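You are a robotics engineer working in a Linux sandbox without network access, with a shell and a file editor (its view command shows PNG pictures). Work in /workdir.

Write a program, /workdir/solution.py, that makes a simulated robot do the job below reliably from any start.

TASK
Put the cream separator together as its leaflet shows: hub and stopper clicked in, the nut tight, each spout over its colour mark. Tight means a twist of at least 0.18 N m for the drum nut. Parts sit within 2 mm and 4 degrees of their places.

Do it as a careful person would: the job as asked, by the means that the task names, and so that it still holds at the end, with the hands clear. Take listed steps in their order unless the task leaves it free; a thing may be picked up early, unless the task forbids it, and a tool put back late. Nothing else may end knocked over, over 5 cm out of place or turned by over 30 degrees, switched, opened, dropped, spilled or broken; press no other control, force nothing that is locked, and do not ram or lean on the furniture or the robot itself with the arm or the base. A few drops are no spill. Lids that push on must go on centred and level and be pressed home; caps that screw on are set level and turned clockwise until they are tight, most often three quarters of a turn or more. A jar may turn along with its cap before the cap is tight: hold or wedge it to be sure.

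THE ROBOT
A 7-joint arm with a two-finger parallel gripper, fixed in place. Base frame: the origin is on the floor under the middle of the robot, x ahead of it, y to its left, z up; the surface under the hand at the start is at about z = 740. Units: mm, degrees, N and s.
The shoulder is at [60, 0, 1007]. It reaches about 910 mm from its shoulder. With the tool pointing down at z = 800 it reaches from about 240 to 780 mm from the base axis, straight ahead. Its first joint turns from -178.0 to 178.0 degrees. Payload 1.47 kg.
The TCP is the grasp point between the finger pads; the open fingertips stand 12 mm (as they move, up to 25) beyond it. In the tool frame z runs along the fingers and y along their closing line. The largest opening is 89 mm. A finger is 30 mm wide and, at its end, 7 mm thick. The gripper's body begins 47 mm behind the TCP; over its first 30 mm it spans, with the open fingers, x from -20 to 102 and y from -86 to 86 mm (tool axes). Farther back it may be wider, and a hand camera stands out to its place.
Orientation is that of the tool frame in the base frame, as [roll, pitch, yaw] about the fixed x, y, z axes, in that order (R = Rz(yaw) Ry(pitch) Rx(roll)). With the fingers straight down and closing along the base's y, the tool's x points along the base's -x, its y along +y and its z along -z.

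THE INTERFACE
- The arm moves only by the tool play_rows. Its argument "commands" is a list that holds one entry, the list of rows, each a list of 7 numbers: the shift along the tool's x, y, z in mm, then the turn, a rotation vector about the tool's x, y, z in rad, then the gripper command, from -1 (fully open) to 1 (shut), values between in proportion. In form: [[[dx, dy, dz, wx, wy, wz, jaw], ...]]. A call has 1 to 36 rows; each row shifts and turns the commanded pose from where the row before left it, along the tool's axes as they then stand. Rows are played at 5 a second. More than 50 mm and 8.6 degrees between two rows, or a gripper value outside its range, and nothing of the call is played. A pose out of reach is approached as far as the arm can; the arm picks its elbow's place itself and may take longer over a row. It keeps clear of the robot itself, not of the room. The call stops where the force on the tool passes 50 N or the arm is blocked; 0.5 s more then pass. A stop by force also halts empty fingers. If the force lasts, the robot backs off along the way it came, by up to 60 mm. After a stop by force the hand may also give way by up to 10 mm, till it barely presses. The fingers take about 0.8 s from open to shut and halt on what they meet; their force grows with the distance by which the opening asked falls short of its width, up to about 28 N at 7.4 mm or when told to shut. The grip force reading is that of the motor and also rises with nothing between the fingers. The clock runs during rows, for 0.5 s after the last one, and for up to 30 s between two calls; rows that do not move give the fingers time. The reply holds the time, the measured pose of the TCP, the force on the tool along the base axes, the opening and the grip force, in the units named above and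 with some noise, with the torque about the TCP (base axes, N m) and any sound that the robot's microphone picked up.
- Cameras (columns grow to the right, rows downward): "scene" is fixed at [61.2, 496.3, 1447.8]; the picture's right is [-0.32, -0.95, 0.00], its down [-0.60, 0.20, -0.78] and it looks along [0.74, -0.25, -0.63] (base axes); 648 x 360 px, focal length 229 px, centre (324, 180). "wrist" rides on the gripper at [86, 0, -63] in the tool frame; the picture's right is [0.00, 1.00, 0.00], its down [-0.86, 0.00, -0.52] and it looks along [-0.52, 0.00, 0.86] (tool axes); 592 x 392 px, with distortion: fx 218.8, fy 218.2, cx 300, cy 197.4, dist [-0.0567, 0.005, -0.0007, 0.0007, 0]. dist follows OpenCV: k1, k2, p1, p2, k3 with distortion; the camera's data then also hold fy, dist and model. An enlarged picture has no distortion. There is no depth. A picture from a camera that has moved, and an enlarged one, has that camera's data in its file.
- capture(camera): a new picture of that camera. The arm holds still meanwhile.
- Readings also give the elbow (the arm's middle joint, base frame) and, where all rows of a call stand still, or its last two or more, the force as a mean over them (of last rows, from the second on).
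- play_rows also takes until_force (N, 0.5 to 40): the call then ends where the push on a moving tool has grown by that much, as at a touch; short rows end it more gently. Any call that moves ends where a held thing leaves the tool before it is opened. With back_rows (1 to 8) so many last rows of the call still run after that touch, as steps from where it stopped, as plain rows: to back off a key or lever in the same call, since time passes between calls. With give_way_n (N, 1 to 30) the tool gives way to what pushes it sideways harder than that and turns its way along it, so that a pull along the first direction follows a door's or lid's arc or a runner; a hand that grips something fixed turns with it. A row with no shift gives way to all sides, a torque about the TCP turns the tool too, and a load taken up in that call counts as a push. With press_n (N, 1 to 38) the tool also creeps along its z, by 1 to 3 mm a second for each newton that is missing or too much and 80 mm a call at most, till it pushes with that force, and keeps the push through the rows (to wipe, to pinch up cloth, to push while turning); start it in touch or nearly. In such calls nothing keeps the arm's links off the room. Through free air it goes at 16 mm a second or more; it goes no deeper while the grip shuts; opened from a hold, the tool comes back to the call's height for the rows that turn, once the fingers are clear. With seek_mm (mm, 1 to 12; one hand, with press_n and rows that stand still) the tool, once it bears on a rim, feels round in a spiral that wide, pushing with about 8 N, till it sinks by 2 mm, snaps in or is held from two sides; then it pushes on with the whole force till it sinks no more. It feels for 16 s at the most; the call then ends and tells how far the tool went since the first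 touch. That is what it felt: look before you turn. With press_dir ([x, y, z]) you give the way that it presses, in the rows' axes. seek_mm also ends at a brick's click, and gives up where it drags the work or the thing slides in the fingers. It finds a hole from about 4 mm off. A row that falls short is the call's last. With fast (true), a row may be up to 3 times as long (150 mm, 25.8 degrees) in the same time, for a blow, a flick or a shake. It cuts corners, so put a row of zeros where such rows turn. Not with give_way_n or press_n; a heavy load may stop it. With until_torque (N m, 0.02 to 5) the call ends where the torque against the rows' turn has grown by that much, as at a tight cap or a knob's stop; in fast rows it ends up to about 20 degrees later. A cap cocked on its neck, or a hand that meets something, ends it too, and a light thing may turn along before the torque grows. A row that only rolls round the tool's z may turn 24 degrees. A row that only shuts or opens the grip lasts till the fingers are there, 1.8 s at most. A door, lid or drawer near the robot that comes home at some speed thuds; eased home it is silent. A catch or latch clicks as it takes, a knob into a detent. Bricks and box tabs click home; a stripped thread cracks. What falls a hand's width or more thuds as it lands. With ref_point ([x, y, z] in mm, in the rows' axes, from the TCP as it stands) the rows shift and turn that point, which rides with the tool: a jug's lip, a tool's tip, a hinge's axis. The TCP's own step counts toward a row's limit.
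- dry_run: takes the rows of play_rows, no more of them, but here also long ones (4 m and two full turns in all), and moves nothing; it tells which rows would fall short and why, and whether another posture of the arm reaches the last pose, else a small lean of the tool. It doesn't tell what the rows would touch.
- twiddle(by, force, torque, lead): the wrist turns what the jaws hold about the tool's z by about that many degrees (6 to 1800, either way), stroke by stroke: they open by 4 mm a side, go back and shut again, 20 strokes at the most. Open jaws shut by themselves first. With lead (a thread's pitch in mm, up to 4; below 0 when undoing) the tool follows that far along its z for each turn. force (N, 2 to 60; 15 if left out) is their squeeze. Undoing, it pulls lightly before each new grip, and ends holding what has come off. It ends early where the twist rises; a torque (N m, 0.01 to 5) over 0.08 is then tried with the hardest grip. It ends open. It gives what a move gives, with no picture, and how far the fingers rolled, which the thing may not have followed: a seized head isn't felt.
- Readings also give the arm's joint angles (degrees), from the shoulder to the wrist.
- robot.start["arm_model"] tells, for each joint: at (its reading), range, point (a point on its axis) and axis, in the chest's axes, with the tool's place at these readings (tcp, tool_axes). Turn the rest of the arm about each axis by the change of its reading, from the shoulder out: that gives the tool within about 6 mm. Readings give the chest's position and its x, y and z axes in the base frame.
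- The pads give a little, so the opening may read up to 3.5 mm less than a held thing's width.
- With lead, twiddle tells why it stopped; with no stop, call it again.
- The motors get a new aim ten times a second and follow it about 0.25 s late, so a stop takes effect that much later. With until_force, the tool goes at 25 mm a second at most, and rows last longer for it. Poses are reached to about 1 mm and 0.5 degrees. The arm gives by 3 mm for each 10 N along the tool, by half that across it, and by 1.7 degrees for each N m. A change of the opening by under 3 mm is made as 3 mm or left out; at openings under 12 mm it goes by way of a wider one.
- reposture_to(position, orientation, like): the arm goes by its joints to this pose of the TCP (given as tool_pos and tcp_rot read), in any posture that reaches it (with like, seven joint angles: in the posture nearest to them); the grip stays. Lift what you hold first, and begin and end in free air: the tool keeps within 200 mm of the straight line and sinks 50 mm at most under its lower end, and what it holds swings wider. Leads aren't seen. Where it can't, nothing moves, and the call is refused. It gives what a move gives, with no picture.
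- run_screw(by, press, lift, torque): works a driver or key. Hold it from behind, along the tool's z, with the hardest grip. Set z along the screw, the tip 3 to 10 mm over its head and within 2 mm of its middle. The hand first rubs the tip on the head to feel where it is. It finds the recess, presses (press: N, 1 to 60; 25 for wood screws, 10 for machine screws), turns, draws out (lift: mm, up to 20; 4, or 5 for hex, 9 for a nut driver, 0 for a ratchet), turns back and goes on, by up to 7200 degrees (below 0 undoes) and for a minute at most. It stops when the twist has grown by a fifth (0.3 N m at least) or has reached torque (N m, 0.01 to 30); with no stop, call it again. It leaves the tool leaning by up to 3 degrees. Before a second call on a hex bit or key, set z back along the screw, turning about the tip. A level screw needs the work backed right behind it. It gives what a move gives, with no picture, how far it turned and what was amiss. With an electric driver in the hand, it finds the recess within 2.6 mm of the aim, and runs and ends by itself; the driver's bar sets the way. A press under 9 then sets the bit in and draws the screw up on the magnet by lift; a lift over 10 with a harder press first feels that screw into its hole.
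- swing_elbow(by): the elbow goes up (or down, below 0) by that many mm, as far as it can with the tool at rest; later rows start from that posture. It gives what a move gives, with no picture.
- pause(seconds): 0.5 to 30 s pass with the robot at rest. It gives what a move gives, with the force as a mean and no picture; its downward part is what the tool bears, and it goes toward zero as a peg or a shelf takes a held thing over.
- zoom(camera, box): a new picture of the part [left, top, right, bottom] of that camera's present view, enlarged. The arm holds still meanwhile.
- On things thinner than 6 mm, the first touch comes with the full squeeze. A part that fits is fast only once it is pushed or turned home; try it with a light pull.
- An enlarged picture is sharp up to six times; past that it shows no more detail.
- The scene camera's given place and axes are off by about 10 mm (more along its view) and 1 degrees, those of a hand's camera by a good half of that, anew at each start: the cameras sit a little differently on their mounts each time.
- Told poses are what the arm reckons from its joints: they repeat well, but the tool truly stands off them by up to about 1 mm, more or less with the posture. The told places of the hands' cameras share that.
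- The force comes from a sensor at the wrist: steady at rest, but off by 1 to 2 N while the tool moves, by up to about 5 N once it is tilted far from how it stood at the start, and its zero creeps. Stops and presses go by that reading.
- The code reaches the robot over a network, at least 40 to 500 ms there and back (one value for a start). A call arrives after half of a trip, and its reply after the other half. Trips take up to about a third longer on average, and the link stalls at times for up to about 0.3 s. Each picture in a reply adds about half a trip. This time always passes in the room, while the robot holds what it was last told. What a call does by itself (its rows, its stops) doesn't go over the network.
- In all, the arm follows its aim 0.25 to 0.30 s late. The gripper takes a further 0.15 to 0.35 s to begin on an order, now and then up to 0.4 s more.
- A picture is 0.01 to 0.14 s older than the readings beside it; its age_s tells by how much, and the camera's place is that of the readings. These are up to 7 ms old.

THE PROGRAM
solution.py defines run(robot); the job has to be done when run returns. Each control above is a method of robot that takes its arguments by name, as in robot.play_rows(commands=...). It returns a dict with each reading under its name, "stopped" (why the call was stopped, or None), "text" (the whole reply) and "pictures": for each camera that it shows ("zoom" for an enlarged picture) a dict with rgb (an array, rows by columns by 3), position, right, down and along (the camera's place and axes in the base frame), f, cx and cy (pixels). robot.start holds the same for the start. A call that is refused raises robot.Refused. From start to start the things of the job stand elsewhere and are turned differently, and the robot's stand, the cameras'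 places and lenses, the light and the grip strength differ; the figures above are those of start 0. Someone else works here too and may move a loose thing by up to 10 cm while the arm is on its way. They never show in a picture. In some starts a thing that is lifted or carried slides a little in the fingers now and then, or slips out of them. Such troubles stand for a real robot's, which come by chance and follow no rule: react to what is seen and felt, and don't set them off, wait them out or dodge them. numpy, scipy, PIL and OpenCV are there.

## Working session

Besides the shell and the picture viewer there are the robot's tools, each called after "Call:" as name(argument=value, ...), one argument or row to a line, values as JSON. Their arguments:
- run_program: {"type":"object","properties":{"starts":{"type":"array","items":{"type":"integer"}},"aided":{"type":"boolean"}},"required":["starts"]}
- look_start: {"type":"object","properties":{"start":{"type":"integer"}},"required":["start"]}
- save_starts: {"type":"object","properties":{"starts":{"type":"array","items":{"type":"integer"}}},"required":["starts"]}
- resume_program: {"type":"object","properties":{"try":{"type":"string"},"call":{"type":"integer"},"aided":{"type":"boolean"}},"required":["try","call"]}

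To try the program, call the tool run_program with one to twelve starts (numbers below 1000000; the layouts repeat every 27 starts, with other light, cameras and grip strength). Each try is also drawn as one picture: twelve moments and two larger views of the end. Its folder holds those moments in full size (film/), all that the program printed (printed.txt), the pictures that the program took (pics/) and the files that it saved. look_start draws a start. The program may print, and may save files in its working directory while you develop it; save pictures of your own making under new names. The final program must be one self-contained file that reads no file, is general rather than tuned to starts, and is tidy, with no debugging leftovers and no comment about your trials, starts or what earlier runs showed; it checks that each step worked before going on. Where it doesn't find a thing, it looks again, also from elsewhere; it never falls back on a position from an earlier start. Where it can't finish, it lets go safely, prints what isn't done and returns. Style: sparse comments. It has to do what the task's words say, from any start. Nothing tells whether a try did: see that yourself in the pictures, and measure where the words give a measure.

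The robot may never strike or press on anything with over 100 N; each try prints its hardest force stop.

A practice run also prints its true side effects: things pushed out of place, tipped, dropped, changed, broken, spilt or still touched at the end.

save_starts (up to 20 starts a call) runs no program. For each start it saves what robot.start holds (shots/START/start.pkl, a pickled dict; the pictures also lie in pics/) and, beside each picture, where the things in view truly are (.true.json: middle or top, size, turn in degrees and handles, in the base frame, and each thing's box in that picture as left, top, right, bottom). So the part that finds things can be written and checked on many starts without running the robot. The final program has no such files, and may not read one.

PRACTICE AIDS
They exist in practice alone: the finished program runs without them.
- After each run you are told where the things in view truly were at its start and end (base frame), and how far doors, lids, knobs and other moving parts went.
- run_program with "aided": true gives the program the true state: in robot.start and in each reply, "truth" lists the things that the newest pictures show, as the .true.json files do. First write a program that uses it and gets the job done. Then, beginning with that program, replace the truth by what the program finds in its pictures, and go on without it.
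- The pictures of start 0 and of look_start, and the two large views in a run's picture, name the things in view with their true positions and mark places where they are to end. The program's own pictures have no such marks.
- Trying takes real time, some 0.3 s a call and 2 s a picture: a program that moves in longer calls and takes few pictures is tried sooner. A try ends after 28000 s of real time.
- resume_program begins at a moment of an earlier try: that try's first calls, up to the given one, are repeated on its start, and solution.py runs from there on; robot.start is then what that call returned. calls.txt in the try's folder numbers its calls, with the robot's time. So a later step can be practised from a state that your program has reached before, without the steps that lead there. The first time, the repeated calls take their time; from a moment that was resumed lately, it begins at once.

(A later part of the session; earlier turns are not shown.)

```bash
cd /workdir; wc -l src/*.py; cat src/a_geom.py src/b_shapes.py src/c_vision.py
```

```text
  123 src/a_geom.py
  155 src/b_shapes.py
  232 src/c_vision.py
  232 src/d_detect.py
   97 src/e_scene.py
  136 src/f_arm.py
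   95 src/g_grips.py
  232 src/h_worker.py
  563 src/i_job.py
 1865 total
"""Assembles the cream separator, finding every part with the wrist camera."""
from functools import cached_property
from itertools import product
from typing import NamedTuple

import cv2
import numpy as np
from scipy.optimize import least_squares
from scipy.spatial.transform import Rotation

UP = np.array([0., 0., 1.])
X_AXIS, Y_AXIS = np.eye(3)[:2]
TABLE, MAT = 740., 750.


# ---------------------------------------------------------------- geometry

def unit(v):
    v = np.asarray(v, float)
    return v / np.maximum(np.linalg.norm(v, axis=-1, keepdims=True), 1e-12)


def norm(v):
    return np.linalg.norm(v, axis=-1)


def spin(rotvec):
    return Rotation.from_rotvec(rotvec).as_matrix()


def turn(axis, degrees):
    return spin(unit(axis) * np.radians(degrees))


def rotvec(R):
    return Rotation.from_matrix(R).as_rotvec()


def heading(degrees):
    a = np.radians(degrees)
    return np.stack([np.cos(a), np.sin(a), 0 * a], -1)


def bearing(v):
    return np.degrees(np.arctan2(v[..., 1], v[..., 0]))


def wrap(degrees):
    return (degrees + 180) % 360 - 180


def angle(a, b):
    return np.degrees(np.arccos(np.clip(np.sum(unit(a) * unit(b), -1), -1, 1)))


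def at_height(p, z):
    return np.array([p[0], p[1], z], float)


def swing(a, b):
    """The shortest rotation that takes direction a to direction b."""
    axis = np.cross(a, b)
    if norm(axis) < 1e-9:
        axis = np.cross(a, X_AXIS if abs(a[0]) < .9 else Y_AXIS)
    return turn(axis, angle(a, b))


def tool_down(yaw, pitch=0.):
    """Fingers down with the camera toward `yaw`, then leaning by `pitch` to point that way."""
    x = heading(yaw)
    return np.c_[x, np.cross(-UP, x), -UP] @ turn(Y_AXIS, pitch)


class Pose:
    def __init__(self, p=(0, 0, 0), R=np.eye(3)):
        self.p, self.R = np.array(p, float), np.array(R, float)

    @property
    def axis(self):
        return self.R[:, 2]

    @property
    def tilt(self):
        return float(angle(self.axis, UP))

    def __call__(self, points):
        return np.asarray(points, float) @ self.R.T + self.p

    def __mul__(self, other):
        return Pose(self(other.p), self.R @ other.R)

    def local(self, points):
        return (np.asarray(points, float) - self.p) @ self.R

    def inverse(self):
        return Pose(-self.p @ self.R, self.R.T)

    def shifted(self, d):
        return Pose(self.p + d, self.R)

    def turned(self, R, about):
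        return Pose(about + R @ (self.p - about), R @ self.R)


def corners(boxes):
    return np.stack([boxes[:, [i, j, k], [0, 1, 2]] for i in (0, 1) for j in (0, 1) for k in (0, 1)], 1)


def box_distance(points, boxes):
    """Signed distance of each point from the nearest of the boxes (low and high corner)."""
    p = points[..., None, :]
    d = np.maximum(boxes[:, 0] - p, p - boxes[:, 1])
    return (norm(np.maximum(d, 0)) + np.minimum(d.max(-1), 0)).min(-1)


def boxes_block(boxes, points, eye):
    """Whether any box lies on the line from each point to the eye."""
    d = eye - points
    d = np.where(np.abs(d) < 1e-9, 1e-9, d)[:, None]
    a, b = (boxes[:, 0] - points[:, None]) / d, (boxes[:, 1] - points[:, None]) / d
    near, far = np.minimum(a, b).max(-1), np.maximum(a, b).min(-1)
    return ((near < far) & (far > 0) & (near < 1)).any(1)


# ---------------------------------------------------------------- shapes of the parts

class Shape:
    """A body of revolution, given by its section (radius, height), counter-clockwise, and bars fixed to it."""

    def __init__(self, name, colour, section, bars=(), bar_frame=Pose(), rests=(0,)):
        self.name, self.colour, self.rests = name, colour, rests
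        self.bars, self.bar_frame = np.array(bars, float).reshape(-1, 2, 3), bar_frame
        self.has_chute = bool(bars and section)
        self.a = np.array(section, float).reshape(-1, 2)
        self.b = np.roll(self.a, -1, 0)
        self.normal = unit((self.b - self.a)[:, ::-1] * [1, -1])
        self.radius, self.height = self.a.max(0) if section else np.abs(self.bars).max((0, 1))[::2]
        self.middle = np.array([0, 0, self.height / 2])
        self.extent = np.hypot(self.radius, self.height / 2)
        self.step = np.clip(self.radius / 9, 2, 5)
        rows = [*self._round_creases(), *self._bar_creases()]
        self.crease, self.tangent, *self.faces, self.bend = map(np.array, zip(*rows))
        self.skin, self.skin_normal = self._make_skin(self.step * 1.6)
        self.cloud = self._make_cloud()
        self.bounds = np.array([[self.cloud.min(0), self.cloud.max(0)]])
        self.girth = np.array([self.a[self.a[:, 1] >= z - 1, 0].max(initial=0) for z in range(int(self.height) + 1)])
        self.sketches = None

    def _round_creases(self):
        """Points on the creases: place, direction, the two faces' normals and the angle between them."""
        for (r, z), m, n in zip(self.a, np.roll(self.normal, 1, 0), self.normal):
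            bend = np.degrees(np.arctan2(m[0] * n[1] - m[1] * n[0], m @ n))
            if r > 0 and abs(bend) > 12:
                for out in heading(np.linspace(0, 360, int(max(16, 2 * np.pi * r / self.step)), endpoint=False)):
                    yield out * r + UP * z, np.cross(UP, out), out * m[0] + UP * m[1], out * n[0] + UP * n[1], bend

    def _bar_creases(self):
        axes = self.bar_frame.R.T
        for box, k, i, j in product(self.bars, range(3), (0, 1), (0, 1)):
            length = box[1, k] - box[0, k]
            count = int(length / (self.step + length / 60) + .4)
            for t in (np.arange(count) + .5) / max(count, 1):
                p = np.roll([box[0, k] + t * length, box[i, k - 2], box[j, k - 1]], k)
                yield self.bar_frame(p), axes[k], axes[k - 2] * (2 * i - 1), axes[k - 1] * (2 * j - 1), 90.

    def _make_skin(self, step):
        points, normals = [np.zeros((0, 3))], [np.zeros((0, 3))]
        for a, b, n in zip(self.a, self.b, self.normal):
            count = int(norm(b - a) / step + .7)
            for r, z in a + (b - a) * ((np.arange(count) + .5) / max(count, 1))[:, None]:
                if r > 0:
                    out = heading(np.linspace(0, 360, int(2 * np.pi * r / step) + 3)[1:])
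                    points.append(out * r + UP * z)
                    normals.append(out * n[0] + UP * n[1])
        return np.vstack(points), np.vstack(normals)

    def _make_cloud(self):
        points = np.vstack([self.crease[self.bend > 0], self.skin])
        return points[np.unique(np.round(points / (1.5 * self.step)), axis=0, return_index=True)[1]]

    def blocks(self, points, eye):
        """Whether the body lies between each point and the eye (both in its own frame)."""
        d = eye - points
        nr, nz = self.normal.T
        gap = np.sum(self.normal * self.a, 1) - nz * points[:, 2:]
        slope = nz * d[:, 2:]
        A = nr ** 2 * np.sum(d[:, :2] ** 2, 1)[:, None] - slope ** 2
        B = nr ** 2 * np.sum(d[:, :2] * points[:, :2], 1)[:, None] + gap * slope
        C = nr ** 2 * np.sum(points[:, :2] ** 2, 1)[:, None] - gap ** 2
        root = np.sqrt(np.maximum(B * B - A * C, 0))
        t = (np.stack([root, -root]) - B) / np.where(np.abs(A) < 1e-9, 1e-9, A)
        r = np.hypot(points[:, :1] + t * d[:, :1], points[:, 1:2] + t * d[:, 1:2]) - self.a[:, 0]
        z = points[:, 2:] + t * d[:, 2:] - self.a[:, 1]
        along = z * nr - r * nz
        on = (np.abs(r * nr + z * nz) < .01) & (along >= 0) & (along <= norm(self.b - self.a))
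        hit = (on & (t > 0) & (t < 1)).any((0, 2))
        return hit | boxes_block(self.bars, self.bar_frame.local(points), self.bar_frame.local(eye))

    def edges(self, eye):
        """Points, directions and weights of the edges that show from the eye."""
        front = [np.sum(f * (eye - self.crease), 1) > 0 for f in self.faces]
        outline = (front[0] != front[1]) & (self.bend > 0)
        keep = outline | (front[0] & front[1] & (np.abs(self.bend) > 30))
        inner = np.where(self.bend > 0, .5, .2) * np.minimum(np.abs(self.bend) / 90, 1) ** 2
        points, tangents = [self.crease[keep]], [self.tangent[keep]]
        lifts, weights = [unit(self.faces[0] + self.faces[1])[keep]], [np.where(outline, 1, inner)[keep]]
        for a, b, n in zip(self.a, self.b, self.normal):
            count = int(norm(b - a) / self.step + .3)
            cosine = n @ (a - [0, eye[2]]) / max(n[0] * np.hypot(eye[0], eye[1]), 1e-9)
            if count and n[0] > .05 and abs(cosine) < 1:
                rz = a + (b - a) * ((np.arange(count) + .5) / count)[:, None]
                for side in (-1, 1):
                    out = heading(bearing(eye) + side * np.degrees(np.arccos(cosine)))
                    points.append(out * rz[:, :1] + UP * rz[:, 1:])
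                    tangents.append(np.tile(UP * n[0] - out * n[1], (count, 1)))
                    lifts.append(np.tile(out * n[0] + UP * n[1], (count, 1)))
                    weights.append(np.ones(count))
        points, tangents, lifts, weights = map(np.concatenate, (points, tangents, lifts, weights))
        keep = ~self.blocks(points + .2 * lifts, eye)
        return points[keep], tangents[keep], weights[keep]

    def surface(self, eye):
< truncated lines 269-278 >
...self.middle + 350 * np.array([np.sin(a), 0, np.cos(a)])
                (p, t, w), skin = self.edges(eye), self.surface(eye)
                w = np.cumsum(w * (norm(p[:, :2]) < self.radius + .1) * norm(np.cross(t, unit(eye - p))))
                pick = np.searchsorted(w, (np.arange(44) + .5) / 44 * w[-1])
                spread = np.linspace(0, len(skin) - 1, 16).astype(int)
                rows.append(np.vstack([p[pick], p[pick] + .5 * t[pick], skin[spread]]) - self.middle)
            self.sketches = np.float32(rows)
        return self.sketches[np.minimum(degrees // 6, 29).astype(int)]

    def lowest(self, R):
        """Height of the lowest point over the body's origin, for an orientation."""
        return np.min(self.a[:, 1] * R[2, 2] - self.a[:, 0] * np.sqrt(max(1 - R[2, 2] ** 2, 0)))


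SPIGOT = [(50.3, 6), (50.3, 0), (52.2, 0), (54.1, 2), (54.1, 6.3), (57.5, 6.3)]
SPOUT = [(36, 6)] + SPIGOT + [(57.5, 42), (54.7, 42), (54.7, 9), (38.5, 9), (38.5, 20.3), (36, 20.3)]
CHUTE = [[(0, 7.7, 0), (56, 9.9, 14.3)], [(0, -9.9, 0), (56, -7.7, 14.3)]], Pose((56, 0, 10.5), turn(Y_AXIS, 6))
CONE = [(23.5, 0), (25, 0), (25, 2.8), (13, 16.2), (12, 16.2)]

HOUSING = Shape('housing', 'red', [
    (0, 0), (76, 0), (76, 6.2), (57.6, 80), (57.6, 95.7), (55, 95.7), (55, 78), (10, 78), (10, 84),
    (4, 84), (4, 99), (3, 100), (0, 100)])
HUB = Shape('hub', 'grey', [
    (4.2, 16), (4.2, 1), (5, 0), (31, 0), (31, 8), (25.8, 8), (25.8, 9.8), (12, 9.8), (12, 23.7), (8.9, 23.7),
    (8.9, 60), (7.8, 60), (7.8, 80), (0, 80), (0, 16)], rests=(0, 108))
GASKET = Shape('gasket', 'red', [(27, 0), (31, 0), (31, 4), (27, 4)])
DISC = Shape('cone disc', 'grey', CONE + [(12, 18), (9.6, 18), (9.6, 13.9), (12, 13.9)])
NECKED = Shape('long necked disc', 'blue', CONE + [(12, 24), (9.6, 24), (9.6, 13.9), (12, 13.9)])
HOOD = Shape('hood', 'grey', [
    (27.7, 0), (31.1, 0), (31.1, 30), (17.1, 45), (17.1, 54), (13.6, 54), (13.6, 44), (27.7, 29)])
NUT = Shape('nut', 'yellow', [(8.6, 0), (17, 0), (17, 12), (8.6, 12)])
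SKIM = Shape('skim milk spout', 'grey', SPOUT, *CHUTE)
CREAM = Shape('cream spout', 'yellow', SPOUT, *CHUTE)
CHAMBER = Shape('float chamber', 'grey', [(0, 6)] + SPIGOT + [
    (57.5, 32), (54.7, 32), (54.7, 9), (28.5, 9), (28.5, 15), (26.2, 15), (26.2, 9), (0, 9)])
FLOAT = Shape('float', 'red', [(0, 0), (21, 0), (24, 3), (24, 13), (21, 16), (0, 16)])
BOWL = Shape('milk bowl', 'grey', [(0, 6)] + SPIGOT + [
    (80, 46.5), (80, 66), (77, 66), (77, 47.5), (55, 9), (10.8, 9), (10.8, 25), (5.8, 25), (5.8, 9), (0, 9)])
STOPPER = Shape('stopper', 'blue', [
    (0, 0), (4, 0), (5.3, 2), (5.3, 12), (8.2, 12), (8.2, 16), (5.2, 16), (5.2, 50), (8, 50), (11, 53), (11, 67),
    (8, 70), (0, 70)], rests=(0, 90))
PEG = Shape('peg', 'warm', [(0, 0), (12, 0), (12, 21), (7, 21), (7, 27), (0, 27)])
PEGS = [(x, -10.5, 0) for x in (-129, -43, 43, 129)] + [(x, -111, 0) for x in (-129, -43)]
SLAB = [(-164.5, -159.5, -10), (164.5, 159.5, 0)]
BOARDS = [Shape('drum board', 'green', (), [SLAB, [(26, -144, 0), (32, -78, 8)], [(54, -144, 0), (60, -78, 8)]]),
          Shape('spout board', 'green', (), [SLAB, [(121, -34, 0), (149, -6, 15)]])]


# ---------------------------------------------------------------- pictures and edge fitting

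def finger_tip(opening):
    """How far the finger tips stand beyond the TCP."""
    return np.sqrt(55. ** 2 - (opening / 2 - 9) ** 2) - 30.04


def hand_boxes(opening):
    """The gripper in the tool frame: four boxes for the fingers' ends, then the rest."""
    y, z = opening / 2, finger_tip(opening)
    pairs = [[(-15, y, z - 39), (15, y + 7, z)], [(-8, y + 7, z - 39), (8, y + 13, z - 9)],
             [(-14, y - 1, z - 58), (14, y + 19, z - 39)], [(-7, y + 19, z - 70), (7, y + 31, z - 47)],
             [(-7, y + 31, z - 105), (7, y + 43, z - 58)], [(-14, min(y, 16), -50), (14, y + 5, z - 52)]]
    boxes = []
    for low, high in pairs:
        boxes += [[low, high], [(low[0], -high[1], low[2]), (high[0], -low[1], high[2])]]
    boxes += [[(-22, -51, -90), (22, 51, -47)], [(-32, -51, -175), (32, 51, -90)],
              [(-52, -19, -115), (-22, 19, -73)], [(72, -17, -95), (112, 17, -55)],
              [(30, -8, -125), (80, 8, -85)], [(-44, -44, -290), (44, 44, -175)]]
    return np.array(boxes, float)


def ramp(x, low, high):
    return np.clip((x - low) / (high - low), 0, 1)


def sample(image, uv):
    count = np.size(uv) // 2
    flat = np.zeros((count // 256 + 1, 256, 2), np.float32)
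    flat.reshape(-1, 2)[:count] = np.reshape(uv, (-1, 2))
    out = cv2.remap(image, flat, None, cv2.INTER_LINEAR, borderMode=cv2.BORDER_REPLICATE)
    return out.reshape(-1, *image.shape[2:])[:count].reshape(np.shape(uv)[:-1] + image.shape[2:])


class Camera:
    """The wrist camera's place on the tool: as told, and the correction found for it."""

    def __init__(self, start):
        self.picture = start['pictures']['wrist']
        self.told = reported_pose(start).inverse() * picture_pose(self.picture)
        self.fix = Pose()

    @property
    def mount(self):
        return self.told * self.fix

    def box(self, tool, points, most=6.):
        """The part of the camera's picture that holds the points."""
        pic = self.picture
        h, w = pic['rgb'].shape[:2]
        p = (tool * self.mount).local(points)
        xy = np.clip(p[:, :2] / np.maximum(p[:, 2:], 1), -1.6, 1.6)
        r = np.sum(xy ** 2, 1, keepdims=True)
        uv = xy * (1 + pic['dist'][0] * r + pic['dist'][1] * r * r) * pic['f'] + [pic['cx'], pic['cy']]
        low, high = np.clip(uv.min(0), 0, [w, h]), np.clip(uv.max(0), 0, [w, h])
        half = np.array([w, h]) / 2 * max(1 / most, np.max((high - low) / [w, h]))
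        centre = np.clip((low + high) / 2, half, [w, h] - half)
        return [int(round(x)) for x in (*(centre - half), *(centre + half))]


def reported_pose(reply):
    return Pose(reply['tool_pos'], Rotation.from_euler('xyz', reply['tcp_rot'], degrees=True).as_matrix())


def picture_pose(pic):
    axes = np.c_[pic['right'], pic['down'], pic['along']]
    return Pose(pic['position'], Rotation.from_matrix(axes).as_matrix())


class View:
    def __init__(self, pic, camera, opening):
        self.camera, self.rgb = camera, np.asarray(pic['rgb'], np.float32)
        self.told = picture_pose(pic)
        self.tool = self.told * camera.told.inverse()
        self.f, self.centre = pic['f'], np.array([pic['cx'], pic['cy']]) - .5
        self.size = np.array(self.rgb.shape[1::-1])
        self.hand = hand_boxes(opening)[:13] + np.array([-1.2, 1.2])[:, None]
        self.smooth = cv2.GaussianBlur(self.rgb, (0, 0), .9)
        self.spread = {}
        self.grain = max(1., 2.5 * float(np.median(norm(self.smooth[:, 2:] - self.smooth[:, :-2]))) / 2)

    @property
    def pose(self):
        return self.told * self.camera.fix

    @cached_property
    def clear(self):
        """Where the gripper does not hide the scene."""
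        mask = np.ones(self.rgb.shape[:2], np.float32)
        for box in self.tool(corners(self.hand)):
            box = box[self.pose.local(box)[:, 2] > 5]
            if len(box) > 2:
                cv2.fillConvexPoly(mask, cv2.convexHull(np.int32(self.project(box))), 0)
        return cv2.copyMakeBorder(cv2.erode(mask, np.ones((5, 5)))[2:-2, 2:-2], 2, 2, 2, 2, cv2.BORDER_CONSTANT)

    @cached_property
    def colours(self):
        """How much each pixel is of each colour; "warm" is wood and yellow alike."""
        a, b = np.moveaxis(np.log((self.smooth[..., ::2] + 22) / (self.smooth[..., 1:2] + 22)), -1, 0)
        red, blue = ramp(a + .2 * b, .26, .4), ramp(b - a, .1, .35)
        green = ramp(-a - .1 * b, -.02, .05) * (1 - blue)
        warm = ramp(a - .25 * b, .3, .4) * (1 - red)
        grey = (1 - red) * (1 - blue) * (1 - green) * (1 - warm)
        yellow = warm * (1 - .6 * ramp(a + .2 * b, .12, .2))
        names = 'red', 'blue', 'green', 'grey', 'yellow', 'warm'
        return dict(zip(names, np.float32([red, blue, green, grey, yellow, warm]) * self.clear))

    def directions(self, blur):
        """The picture's edges as vectors of twice their angle, spread over some pixels."""
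        if blur not in self.spread:
            gy, gx = np.gradient(self.smooth, axis=(0, 1))
            xx, xy, yy = (np.sum(g, -1) for g in (gx * gx, gx * gy, gy * gy))
            field = np.dstack([yy - xx, -2 * xy]) / (xx + yy + (3 * self.grain) ** 2)[..., None]
            self.spread[blur] = np.dstack([cv2.GaussianBlur(field * self.clear[..., None], (0, 0), blur), self.clear])
        return self.spread[blur]

    def likeness(self, shape, axis, middles):
        """For many places at once: the edges and the colour that agree with the shape, and the share in view."""
        camera = self.pose
        ray = camera.p - middles
        side = unit(np.cross(axis, ray))
        frames = np.stack([np.cross(side, axis), side, np.broadcast_to(axis, side.shape)], 1) @ camera.R
        q = shape.sketch(angle(ray, axis)) @ np.float32(frames) + np.float32(camera.local(middles))[:, None]
        uv = q[..., :2] / np.maximum(q[..., 2:], 1) * np.float32(self.f) + np.float32(self.centre)
        x, y = np.moveaxis(uv[:, 44:88] - uv[:, :44], -1, 0)
        found = sample(self.directions(max(1, round(2 * np.median(self.f / norm(ray))))), uv[:, :44])
        edges = (found[..., 0] * (x * x - y * y) + found[..., 1] * 2 * x * y) / (x * x + y * y + 1e-9)
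        seen = found[..., 2].mean(1)
        return np.array([edges.mean(1), sample(self.colours[shape.colour], uv[:, 88:]).mean(1), seen]) * (seen > .4)

    def tint(self, shape, pose, others=()):
        """The colour's agreement at each visible spot of the shape's surface."""
        p = pose(shape.surface(pose.local(self.pose.p)))
        p = p[self.shows(p, others)]
        return sample(self.colours[shape.colour], self.project(p))

    def project(self, points):
        p = self.pose.local(points)
        return p[..., :2] / np.maximum(p[..., 2:], 1) * self.f + self.centre

    def ray(self, uv):
        xy = (np.asarray(uv, float) - self.centre) / self.f
        return np.concatenate([xy, np.ones_like(xy[..., :1])], -1) @ self.pose.R.T

    def on_level(self, uv, z):
        d, eye = self.ray(uv), self.pose.p
        return eye + d * ((z - eye[2]) / np.minimum(d[..., 2:], -1e-3))

    def scale(self, point):
        return self.f / max(self.pose.local(point)[2], 20)

    def shows(self, points, others=()):
        uv, eye = self.project(points), self.pose.p
        seen = np.all((uv > 3) & (uv < self.size - 4), 1) & (self.pose.local(points)[:, 2] > 10)
        seen &= ~boxes_block(self.hand, self.tool.local(points), self.tool.local(eye))
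        for shape, pose in others:
            offset, rays = pose(shape.middle) - eye, unit(points - eye)
            near = seen & (offset @ offset - (rays @ offset) ** 2 < shape.extent ** 2)
            if near.any():
                seen[near] = ~shape.blocks(pose.local(points[near]), pose.local(eye))
        return seen

    def outline(self, shape, pose, others=()):
        """The shape's visible edges: points, pixels, normals in the picture and weights."""
        p, t, w = shape.edges(pose.local(self.pose.p))
        p, t = pose(p), t @ pose.R.T
        seen = self.shows(p, others)
        p, t, w = p[seen], t[seen], w[seen]
        uv = self.project(p)
        along = self.project(p + .1 * t) - uv
        length = np.minimum(norm(along) / (.1 * self.scale(pose(shape.middle))), 1)
        return p, uv, unit(along[:, ::-1] * [1, -1]), w * length

    def nearest_edge(self, uv, normal, reach):
        """For each pixel, the offset along its normal to the likeliest edge, and its clarity."""
        steps = np.arange(-int(reach) - 3, int(reach) + 4.)
        side = normal[:, None, ::-1] * [-1.5, 1.5]
        line = uv[:, None] + normal[:, None] * steps[:, None]
        left, middle, right = (sample(self.smooth, line + k * side) for k in (-1, 0, 1))
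        mean = (left + middle + right) / 3
        across = norm(mean[:, 2:] - mean[:, :-2]) / 2
        along = norm(right - left)[:, 1:-1] / 3
        before, here, after = across[:, :-2], across[:, 1:-1], across[:, 2:]
        peak = (here >= before) & (here > after) & (here > 1.7 * along[:, 1:-1])
        offset = steps[2:-2] + .5 * (before - after) / np.minimum(before - 2 * here + after, -1e-6)
        clarity = peak * here ** 2 / (here ** 2 + (2 * self.grain) ** 2)
        merit = clarity * here ** .3 * np.exp(-np.minimum((offset / reach) ** 2, 30))
        best = np.arange(len(uv)), merit.argmax(1)
        return np.where(peak[best], offset[best], 0), clarity[best]

    def misfit(self, shape, pose, reach, others=()):
        """Edge points, the directions in which they are measured, their errors (mm) and weights."""
        p, uv, normal, w = self.outline(shape, pose, others)
        if len(p) < 3:
            return np.zeros((0, 3)), np.zeros((0, 3)), np.zeros(0), np.zeros(0), np.zeros(0)
        camera = self.pose
        offset, clarity = self.nearest_edge(uv, normal, max(reach * self.scale(pose(shape.middle)), 1.8))
        q = camera.local(p)
        direction = np.c_[normal, -np.sum(normal * q[:, :2], 1) / q[:, 2]] @ camera.R.T
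        return p, direction, offset * q[:, 2] / self.f, w, clarity


def robust(error, reach):
    return 1 / (1 + (error / (.5 * reach)) ** 2) ** 2


def fit(parts, pose, views, reach, slack, others=(), frame=np.eye(3)):
    """Draws a rigid group of (shape, place) onto the edges in the views; returns its pose and the share found.

    `slack` is how far it is expected to move: mm along the axes of `frame`, then degrees of tilt and of spin.
    """
    first, pivot = pose, np.mean([place(shape.middle) for shape, place in parts], 0)
    stiff, own = np.zeros((6, 6)), np.outer(pose.axis, pose.axis)
    stiff[:3, :3] = frame @ np.diag(1 / np.square(slack[:3])) @ frame.T
    stiff[3:, 3:] = (np.eye(3) - own) / np.radians(slack[3]) ** 2 + own / np.radians(slack[4]) ** 2
    for now in (reach, reach, .6 * reach, .4 * reach, max(.25 * reach, .6), .6):
        centre, placed = pose(pivot), [(shape, pose * place) for shape, place in parts]
        rows = [v.misfit(*part, now, [*others, *placed[:i], *placed[i + 1:]])
                for v in views for i, part in enumerate(placed)]
        p, d, error, w, clarity = map(np.concatenate, zip(*rows))
        if len(p) < 12:
            return pose, 0.
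        J = np.c_[d, np.cross(p - centre, d)]
        moved = np.r_[centre - first(pivot), rotvec(pose.R @ first.R.T)]
        x = np.zeros(6)
        for spread in (2, 1, .7):
            k = w * clarity * robust(error - J @ x, max(spread * now, .6)) / max(now, .8) ** 2
            x = np.linalg.solve(J.T @ (J * k[:, None]) + stiff, J.T @ (k * error) - stiff @ moved)
        pose = pose.turned(spin(x[3:]), centre).shifted(x[:3])
    near = max(.45, .7 / max(v.scale(centre) for v in views))
    return pose, float(np.sum(w * clarity * np.exp(-((error - J @ x) / near) ** 2 / 2)) / (w.sum() + 3))
```

```bash
cd /workdir; cat src/d_detect.py src/e_scene.py
```

```text
# ---------------------------------------------------------------- finding things

class Thing:
    def __init__(self, shape, pose, score=0., views=()):
        self.shape, self.pose, self.score, self.views = shape, pose, score, list(views)

    @property
    def middle(self):
        return self.pose(self.shape.middle)

    @property
    def cloud(self):
        return self.pose(self.shape.cloud)

    def __iter__(self):
        return iter((self.shape, self.pose))

    def overlaps(self, other):
        """Whether the two would take up the same room, or one would be a detail of the other."""
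        small, big = sorted((self, other), key=lambda t: t.shape.extent)
        if norm(small.middle - big.middle) > small.shape.extent + big.shape.extent + 50:
            return False
        if GASKET in (small.shape, big.shape) and {small.shape, big.shape} & {DISC, NECKED, NUT}:
            return False
        p = big.pose.local(small.cloud)
        inside = norm(p[:, :2]) < big.shape.girth[np.clip(p[:, 2], 0, big.shape.height).astype(int)] - 1
        if big.shape.has_chute:
            inside |= (np.abs(p[:, 0] - 85) < 28) & (np.abs(p[:, 1]) < 10)
        return np.mean(inside & (p[:, 2] > -6) & (p[:, 2] < big.shape.height + 6)) > .2


def level_grid(centre, reach, step=4.):
    x = np.arange(-reach, reach + step, step)
    return np.stack([*np.meshgrid(x, x), np.zeros((len(x), len(x)))], -1) + centre


def colour_share(colour, views, points, blur=1):
    """For points on a grid, the share of the views that show the colour there."""
    uvs = [v.project(points) for v in views]
    shown = sum(sample(v.colours[colour], uv) for v, uv in zip(views, uvs))
    seen = sum(sample(v.clear, uv) for v, uv in zip(views, uvs))
    return cv2.blur(shown, (blur, blur)) / (cv2.blur(seen, (blur, blur)) + .1)


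def guesses(shape, views, grid, rests, count, allowed=True):
    """The likeliest rough poses of a shape that rests at about the grid's level."""
    size = int(shape.extent / norm(grid[0, 1] - grid[0, 0])) * 2 + 1
    share = colour_share(shape.colour, views, grid + UP * min(shape.height / 2, shape.radius), size)
    spots = grid[allowed & (share > (.06 if shape is GASKET else .14))]
    near = [sample(v.clear, v.project(spots)) > 0 for v in views]
    if shape.radius > 40:
        near = [v.shows(spots + UP * shape.height) | n for v, n in zip(views, near)]
    rows = []
    for tilt in rests if len(spots) else ():
        for yaw in range(0, 360, 15) if tilt % 180 else (0,):
            R = turn(UP, yaw) @ turn(Y_AXIS, tilt)
            for lift in (0,) if tilt % 180 else (-4, 4, 12):
                middles = spots + UP * (lift + shape.middle @ R[2] - shape.lowest(R))
                total = np.zeros((3, len(spots)))
                for view, some in zip(views, near):
                    if some.any():
                        total[:, some] += view.likeness(shape, R[:, 2], middles[some])
                score = np.maximum(total[0], 0) * (total[1] + .1 * total[2]) / (total[2] + .4) ** 2
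                rows += [(score[i], middles[i], R) for i in np.argsort(-score)[:40 * count]]
    found = []
    for score, middle, R in sorted(rows, key=lambda row: -row[0]):
        if found and (len(found) == count or score < .25 * found[0].score):
            break
        if all(norm(middle - t.middle) > .6 * shape.extent or angle(R[:, 2], t.pose.axis) > 50 for t in found):
            found.append(Thing(shape, Pose(middle - R @ shape.middle, R), score))
    return found


def judge(shape, pose, views, others=(), reach=4., slack=(15, 15, 8, 25), frame=np.eye(3)):
    """The shape fitted to the views, scored by edges and colour."""
    pose, share = fit([(shape, Pose())], pose, views, reach, (*slack, .02), others, frame)
    tint = np.concatenate([v.tint(shape, pose, others) for v in views])
    return Thing(shape, pose, share * ramp(tint.sum() / (len(tint) + 1), -.15, .55), views)


def best_of(things):
    return max(things, key=lambda thing: thing.score)


def polish(shape, pose, views, others, slack, frame=np.eye(3), tries=30):
    """Fits from many starts near the pose, since neighbouring edges are easily taken for one another."""
    random = np.random.default_rng(0)
    best = judge(shape, pose, views, others, 2.5, slack, frame)
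    ray = frame @ (unit(pose(shape.middle) - views[0].pose.p) @ frame * np.minimum(np.array(slack[:3]) / 3, 1))
    for i in range(3 * tries):
        if i >= tries and best.score > .62:
            break
        start, size = (best.pose, .5) if i % 2 else (pose, 1.)
        x = size * random.normal(size=6)
        start = start.shifted(frame @ (x[:3] * slack[:3] / 3) + 5 * x[3] * ray)
        start = start.turned(spin(start.R[:, :2] @ np.radians(.6 * slack[3] * x[4:])), start(shape.middle))
        best = max(best, judge(shape, start, views, others, 2.5 * size, slack, frame),
                   key=lambda thing: thing.score - .008 * norm(thing.middle - pose(shape.middle)))
    return best


def aim_chute(thing, views, others=(), span=12.):
    """Turns a spout about its axis to where its chute shows; tells whether it does show."""
    step = max(span / 45, .5)

    def evidence(pose):
        rows = [v.misfit(thing.shape, pose, 1.2 * step, others) for v in views]
        edges = sum(np.sum((w * c * robust(e, 2 * step))[norm(pose.local(p)[:, :2]) > 60]) for p, _, e, w, c in rows)
        bed = pose([(x, y, 14) for x in range(62, 110, 6) for y in (-7, 0, 7)])
        tint = np.concatenate([sample(v.colours[thing.shape.colour], v.project(bed[v.shows(bed)])) for v in views])
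        return edges * tint.sum() / (len(tint) + 1)

    poses = [thing.pose * Pose(R=turn(UP, a)) for a in np.arange(-span, span + step, step)]
    scores = np.convolve([evidence(pose) for pose in poses], [.25, .5, .25], 'same')
    if scores.max() < 5:
        return False
    thing.pose = poses[np.argmax(scores)]
    return step == .5 or aim_chute(thing, views, others)


def settle(thing, views, others=(), levels=(TABLE, MAT, MAT + 8), tries=0):
    """Fits a thing as standing on one of the levels, and as leaning any way; keeps the best."""
    shape, pose = thing
    poses = [pose] + [pose.turned(turn(heading(a), 16), thing.middle) for a in range(0, 360, 72)]
    leaning = best_of([judge(shape, start, views, others) for start in poses])
    fits = [leaning, polish(shape, leaning.pose, views, others, (6, 6, 6, 8), tries=tries)] if tries else [leaning]
    for z in levels if leaning.pose.tilt < 25 else ():
        for start in (thing, leaning):
            upright = Pose(at_height(start.middle, z), swing(start.pose.axis, UP) @ start.pose.R)
            fits.append(judge(shape, upright, views, others, slack=(15, 15, .05, .03)))
            fits[-1].score *= 1.07
    best = best_of(fits)
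    best.pose = Pose(best.pose.p, swing(pose.axis, best.pose.axis) @ pose.R)
    return best


def views_of(thing, views, most=3):
    """The views that show most of a thing."""
    worth = [v.shows(thing.cloud[::9]).mean() ** 2 * v.scale(thing.middle) for v in views]
    return [views[i] for i in np.argsort(worth)[::-1][:most] if worth[i] > .3 * max(worth)]


def detect(shapes, views, grid, known=(), rests=None, allowed=True):
    """Finds the shapes (one entry for each thing sought) among the known things."""
    candidates = []
    for shape in dict.fromkeys(shapes):
        for guess in guesses(shape, views, grid, rests or shape.rests, 2 * shapes.count(shape) + 3, allowed):
            good = views_of(guess, views)
            if good and not any(guess.overlaps(t) for t in known):
                thing = settle(guess, good, known)
                if shape.has_chute:
                    shown = aim_chute(thing, good, known, 180.)
                    thing = settle(thing, good, known)
                    thing.score *= 1 if shown else .6
                if min(abs(thing.pose.tilt - rest) for rest in rests or shape.rests) < 50:
                    candidates.append(thing)
    found, left = [], list(shapes)
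    for thing in sorted(candidates, key=lambda t: -t.score * t.shape.extent ** .3):
        if thing.shape in left and thing.score > .15 and not any(thing.overlaps(t) for t in (*known, *found)):
            found.append(thing)
            left.remove(thing.shape)
    return found


def find_boards(views, shoulder):
    """The two green boards, left one first, each with its y axis pointing away from the robot."""
    grid = level_grid(at_height(shoulder, MAT), 950, 3.)
    mask = cv2.morphologyEx(np.uint8(colour_share('green', views, grid) > .42), cv2.MORPH_OPEN, np.ones((4, 4)))
    count, labels = cv2.connectedComponents(cv2.morphologyEx(mask, cv2.MORPH_CLOSE, np.ones((13, 13))))
    boards = []
    for label in range(1, count):
        centre, size, yaw = cv2.minAreaRect(np.float32(grid[labels == label][:, :2]))
        if 285 < min(size) and max(size) < 370:
            boards.append((at_height(centre, MAT), yaw))
    if len(boards) != 2:
        return []
    boards.sort(key=lambda board: -bearing(board[0] - shoulder))
    along = bearing(boards[1][0] - boards[0][0])
    return [Pose(p, turn(UP, along + (yaw - along + 45) % 90 - 45)) for p, yaw in boards]


def find_border(board, side, views):
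    """Where the table's wood ends on one side of a board, as a frame whose y axis points beyond."""
    strip = np.c_[np.arange(-200, 201, 8.), np.zeros(51), np.full(51, TABLE - MAT)]
    lines = [board * Pose(R=turn(UP, side + yaw)) * Pose((0, y, 0))
             for y in range(185, 400, 3) for yaw in np.arange(-14, 14.1, 1.5)]
    before, beyond = (np.array([line(strip + [0, y, 0]) for line in lines]) for y in (-5, 5))
    score = sum(sample(v.colours['warm'], v.project(before)) * sample(v.colours['grey'], v.project(beyond))
                for v in views)
    return lines[int(np.argmax(np.minimum(score, 2).sum(1)))].shifted(UP * (TABLE - MAT))


def find_mark(colour, base, views, others):
    """The bearing of the triangle of that colour on the housing's side, or None."""
    bearings, z = np.arange(0, 360, .25), np.arange(28., 70.)[:, None]
    out = heading(bearings)
    points = base.p + out * np.interp(z, (6, 80), (75.8, 57.8))[..., None] + UP * z[..., None]
    off = np.abs(wrap(bearings))
    half = np.where(z < 42, 18.5, .54 * (66.5 - z))
    inside, around, tip = off < half, (off >= half) & (off < np.maximum(half, 0) + 7), (off < half - 1) & (z > 44)

    def over(mask, values):
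        spectrum = np.sum(np.fft.rfft(mask) * np.fft.rfft(values), 0)
        return np.fft.irfft(spectrum) / mask.sum()

    score = np.zeros(len(bearings))
    for view in views:
        seen = view.shows(points.reshape(-1, 3), others).reshape(points.shape[:2])
        seen &= np.sum(unit(view.pose.p - points) * (out + .24 * UP), -1) > .25
        red, own = (sample(view.colours[name], view.project(points)) for name in ('red', colour))
        contrast = over(around, red * seen) + over(inside, (1 - red) * seen) - 1
        score = np.maximum(score, contrast * (over(tip, own * seen) > .4))
    peak = bearings[np.argmax(score)]
    top = np.maximum(score - score.max() + .05, 0) * (np.abs(wrap(bearings - peak)) < 5)
    return peak + top @ wrap(bearings - peak) / top.sum() if score.max() > .55 else None


def calibrate(camera, sightings):
    """Corrects the camera's place from sightings (view, housing's top in the camera's frame) of the housing."""
    def errors(x):
        fix, rows = Pose(x[:3], spin(x[3:6] / 200)), []
        for view, seen in sightings:
            d, ray = (view.told * fix).local(x[6:] + UP * 90) - seen, unit(seen)
            rows.append(d - .75 * ray * (ray @ d))
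        return np.r_[np.ravel(rows), x[:6] * .03, (x[8] - TABLE) * .5]

    view, seen = sightings[-1]
    x = least_squares(errors, np.r_[np.zeros(6), at_height(view.pose(seen), TABLE)], loss='cauchy', f_scale=.6).x
    camera.fix = Pose(x[:3], spin(x[3:6] / 200))
    return x[6:], norm(errors(x)[:-7].reshape(-1, 3))


# ---------------------------------------------------------------- what is where

class Scene:
    def __init__(self, shoulder):
        self.shoulder = shoulder
        self.boards, self.borders, self.screens, self.loose = [], [], [], []
        self.base, self.built = None, [(HOUSING, Pose())]
        self.unknown_top = TABLE + 105

    @property
    def tower(self):
        return [Thing(shape, self.base * place) for shape, place in self.built] if self.base else []

    @property
    def pegs(self):
        return [Thing(PEG, board * Pose(p)) for board in self.boards[:1] for p in PEGS]

    @property
    def showing(self):
        """The parts of the tower that are not shut in by others."""
        shapes = {shape for shape, _ in self.built}
        hidden = {GASKET, DISC, NECKED} if HOOD in shapes else set()
        hidden |= {HUB, HOOD, NUT} if CHAMBER in shapes else set()
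        hidden |= {FLOAT} if BOWL in shapes else set()
        return [(shape, place) for shape, place in self.built if shape not in hidden]

    @property
    def top(self):
        return max(place.p[2] + shape.height for shape, place in self.built)

    def others(self, but=None):
        standing = [Thing(shape, self.base * place) for shape, place in self.showing] if self.base else []
        return [thing for thing in self.loose + standing if thing is not but]

    def lay_out(self, boards, views):
        """Takes the boards' places and finds the leaflets behind them and the wall beside them."""
        self.boards = boards
        leaflet, wall = np.array([[(-330, 0, 0), (330, 200, 310)]]), np.array([[(-900, 0, 0), (900, 200, 900)]])
        self.borders = [find_border(board, 0, views) for board in boards] + [find_border(boards[1], -90, views)]
        self.screens = [(border * Pose(R=turn(X_AXIS, -25)), leaflet) for border in self.borders[:2]]
        self.screens.append((self.borders[2], wall))
        self.screens.append((Pose(self.shoulder), np.array([[(-80, -80, -300), (80, 80, 120)]])))

    def place_boards(self, views):
        groups = [(BOARDS[0], Pose()), *((PEG, Pose(p)) for p in PEGS)], [(BOARDS[1], Pose())]
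        for i, parts in enumerate(groups):
            pose, share = fit(parts, self.boards[i], views, 5., (6, 6, .02, .01, 2), self.others())
            if share > .2:
                self.boards[i] = pose

    def floors(self):
        table = np.array([[(-2000, -2000, 0), (2000, 2000, self.unknown_top or TABLE)]])
        return [(Pose(), table)] + [(pose, board.bars) for pose, board in zip(self.boards, BOARDS)]

    def on_table(self, points):
        left, right, side = (border.local(points) for border in self.borders)
        behind = np.where(np.abs(left[..., 0]) < np.abs(right[..., 0]), left[..., 1], right[..., 1]) > 10
        x, y, _ = np.moveaxis(self.boards[0].local(points), -1, 0)
        return ~behind & (side[..., 1] < 10) & (y > -230) & (x > -380)

    def level(self, points):
        """The height of the surface at each point."""
        on = [box_distance(board.local(points) * [1, 1, 0] - UP, np.array([SLAB])) < 0 for board in self.boards]
        return np.where(np.any(on, 0), MAT, TABLE)


class Room:
    """Tells how far the hand, and what it holds, would keep from everything else."""

    def __init__(self, scene, but=None):
        self.points = np.vstack([t.cloud for t in scene.others(but) + scene.pegs] + [np.zeros((0, 3))])
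        self.tall = self.points[self.points[:, 2] > TABLE + 90][::4]
        self.floors, self.screens = scene.floors(), scene.screens

    @staticmethod
    def nearest(points, pose, boxes, far=60):
        p = pose.local(points)
        p = p[np.all((p > boxes[:, 0].min(0) - far) & (p < boxes[:, 1].max(0) + far), 1)]
        return box_distance(p, boxes).min(initial=far)

    def gaps(self, tool, opening, held=None, links=None):
        """The gap to things and the gap to the surfaces beneath."""
        boxes = hand_boxes(opening)
        tips = [(x, side * (opening / 2 + y), finger_tip(opening)) for x in (-7, 0, 7) for y in (0, 7) for side in (-1, 1)]
        outline = tool(np.vstack([corners(boxes).reshape(-1, 3), tips]))
        gap = self.nearest(self.points, tool, boxes)
        if held:
            outline = np.vstack([outline, (tool * held.pose)(held.shape.cloud[::3])])
            gap = min(gap, self.nearest(self.points, tool * held.pose, held.shape.bounds))
        if links is not None:
            forearm = np.linspace(links[3], links[5], 7)
            gap = min(gap, norm(self.tall[:, None] - forearm).min(initial=200) - 60,
                      *(self.nearest(forearm, *screen, 130) - 60 for screen in self.screens[:3]))
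        gap = min([gap] + [self.nearest(outline, *screen) - 3 for screen in self.screens])
        return gap, min(self.nearest(outline, *floor, 200) for floor in self.floors)
```

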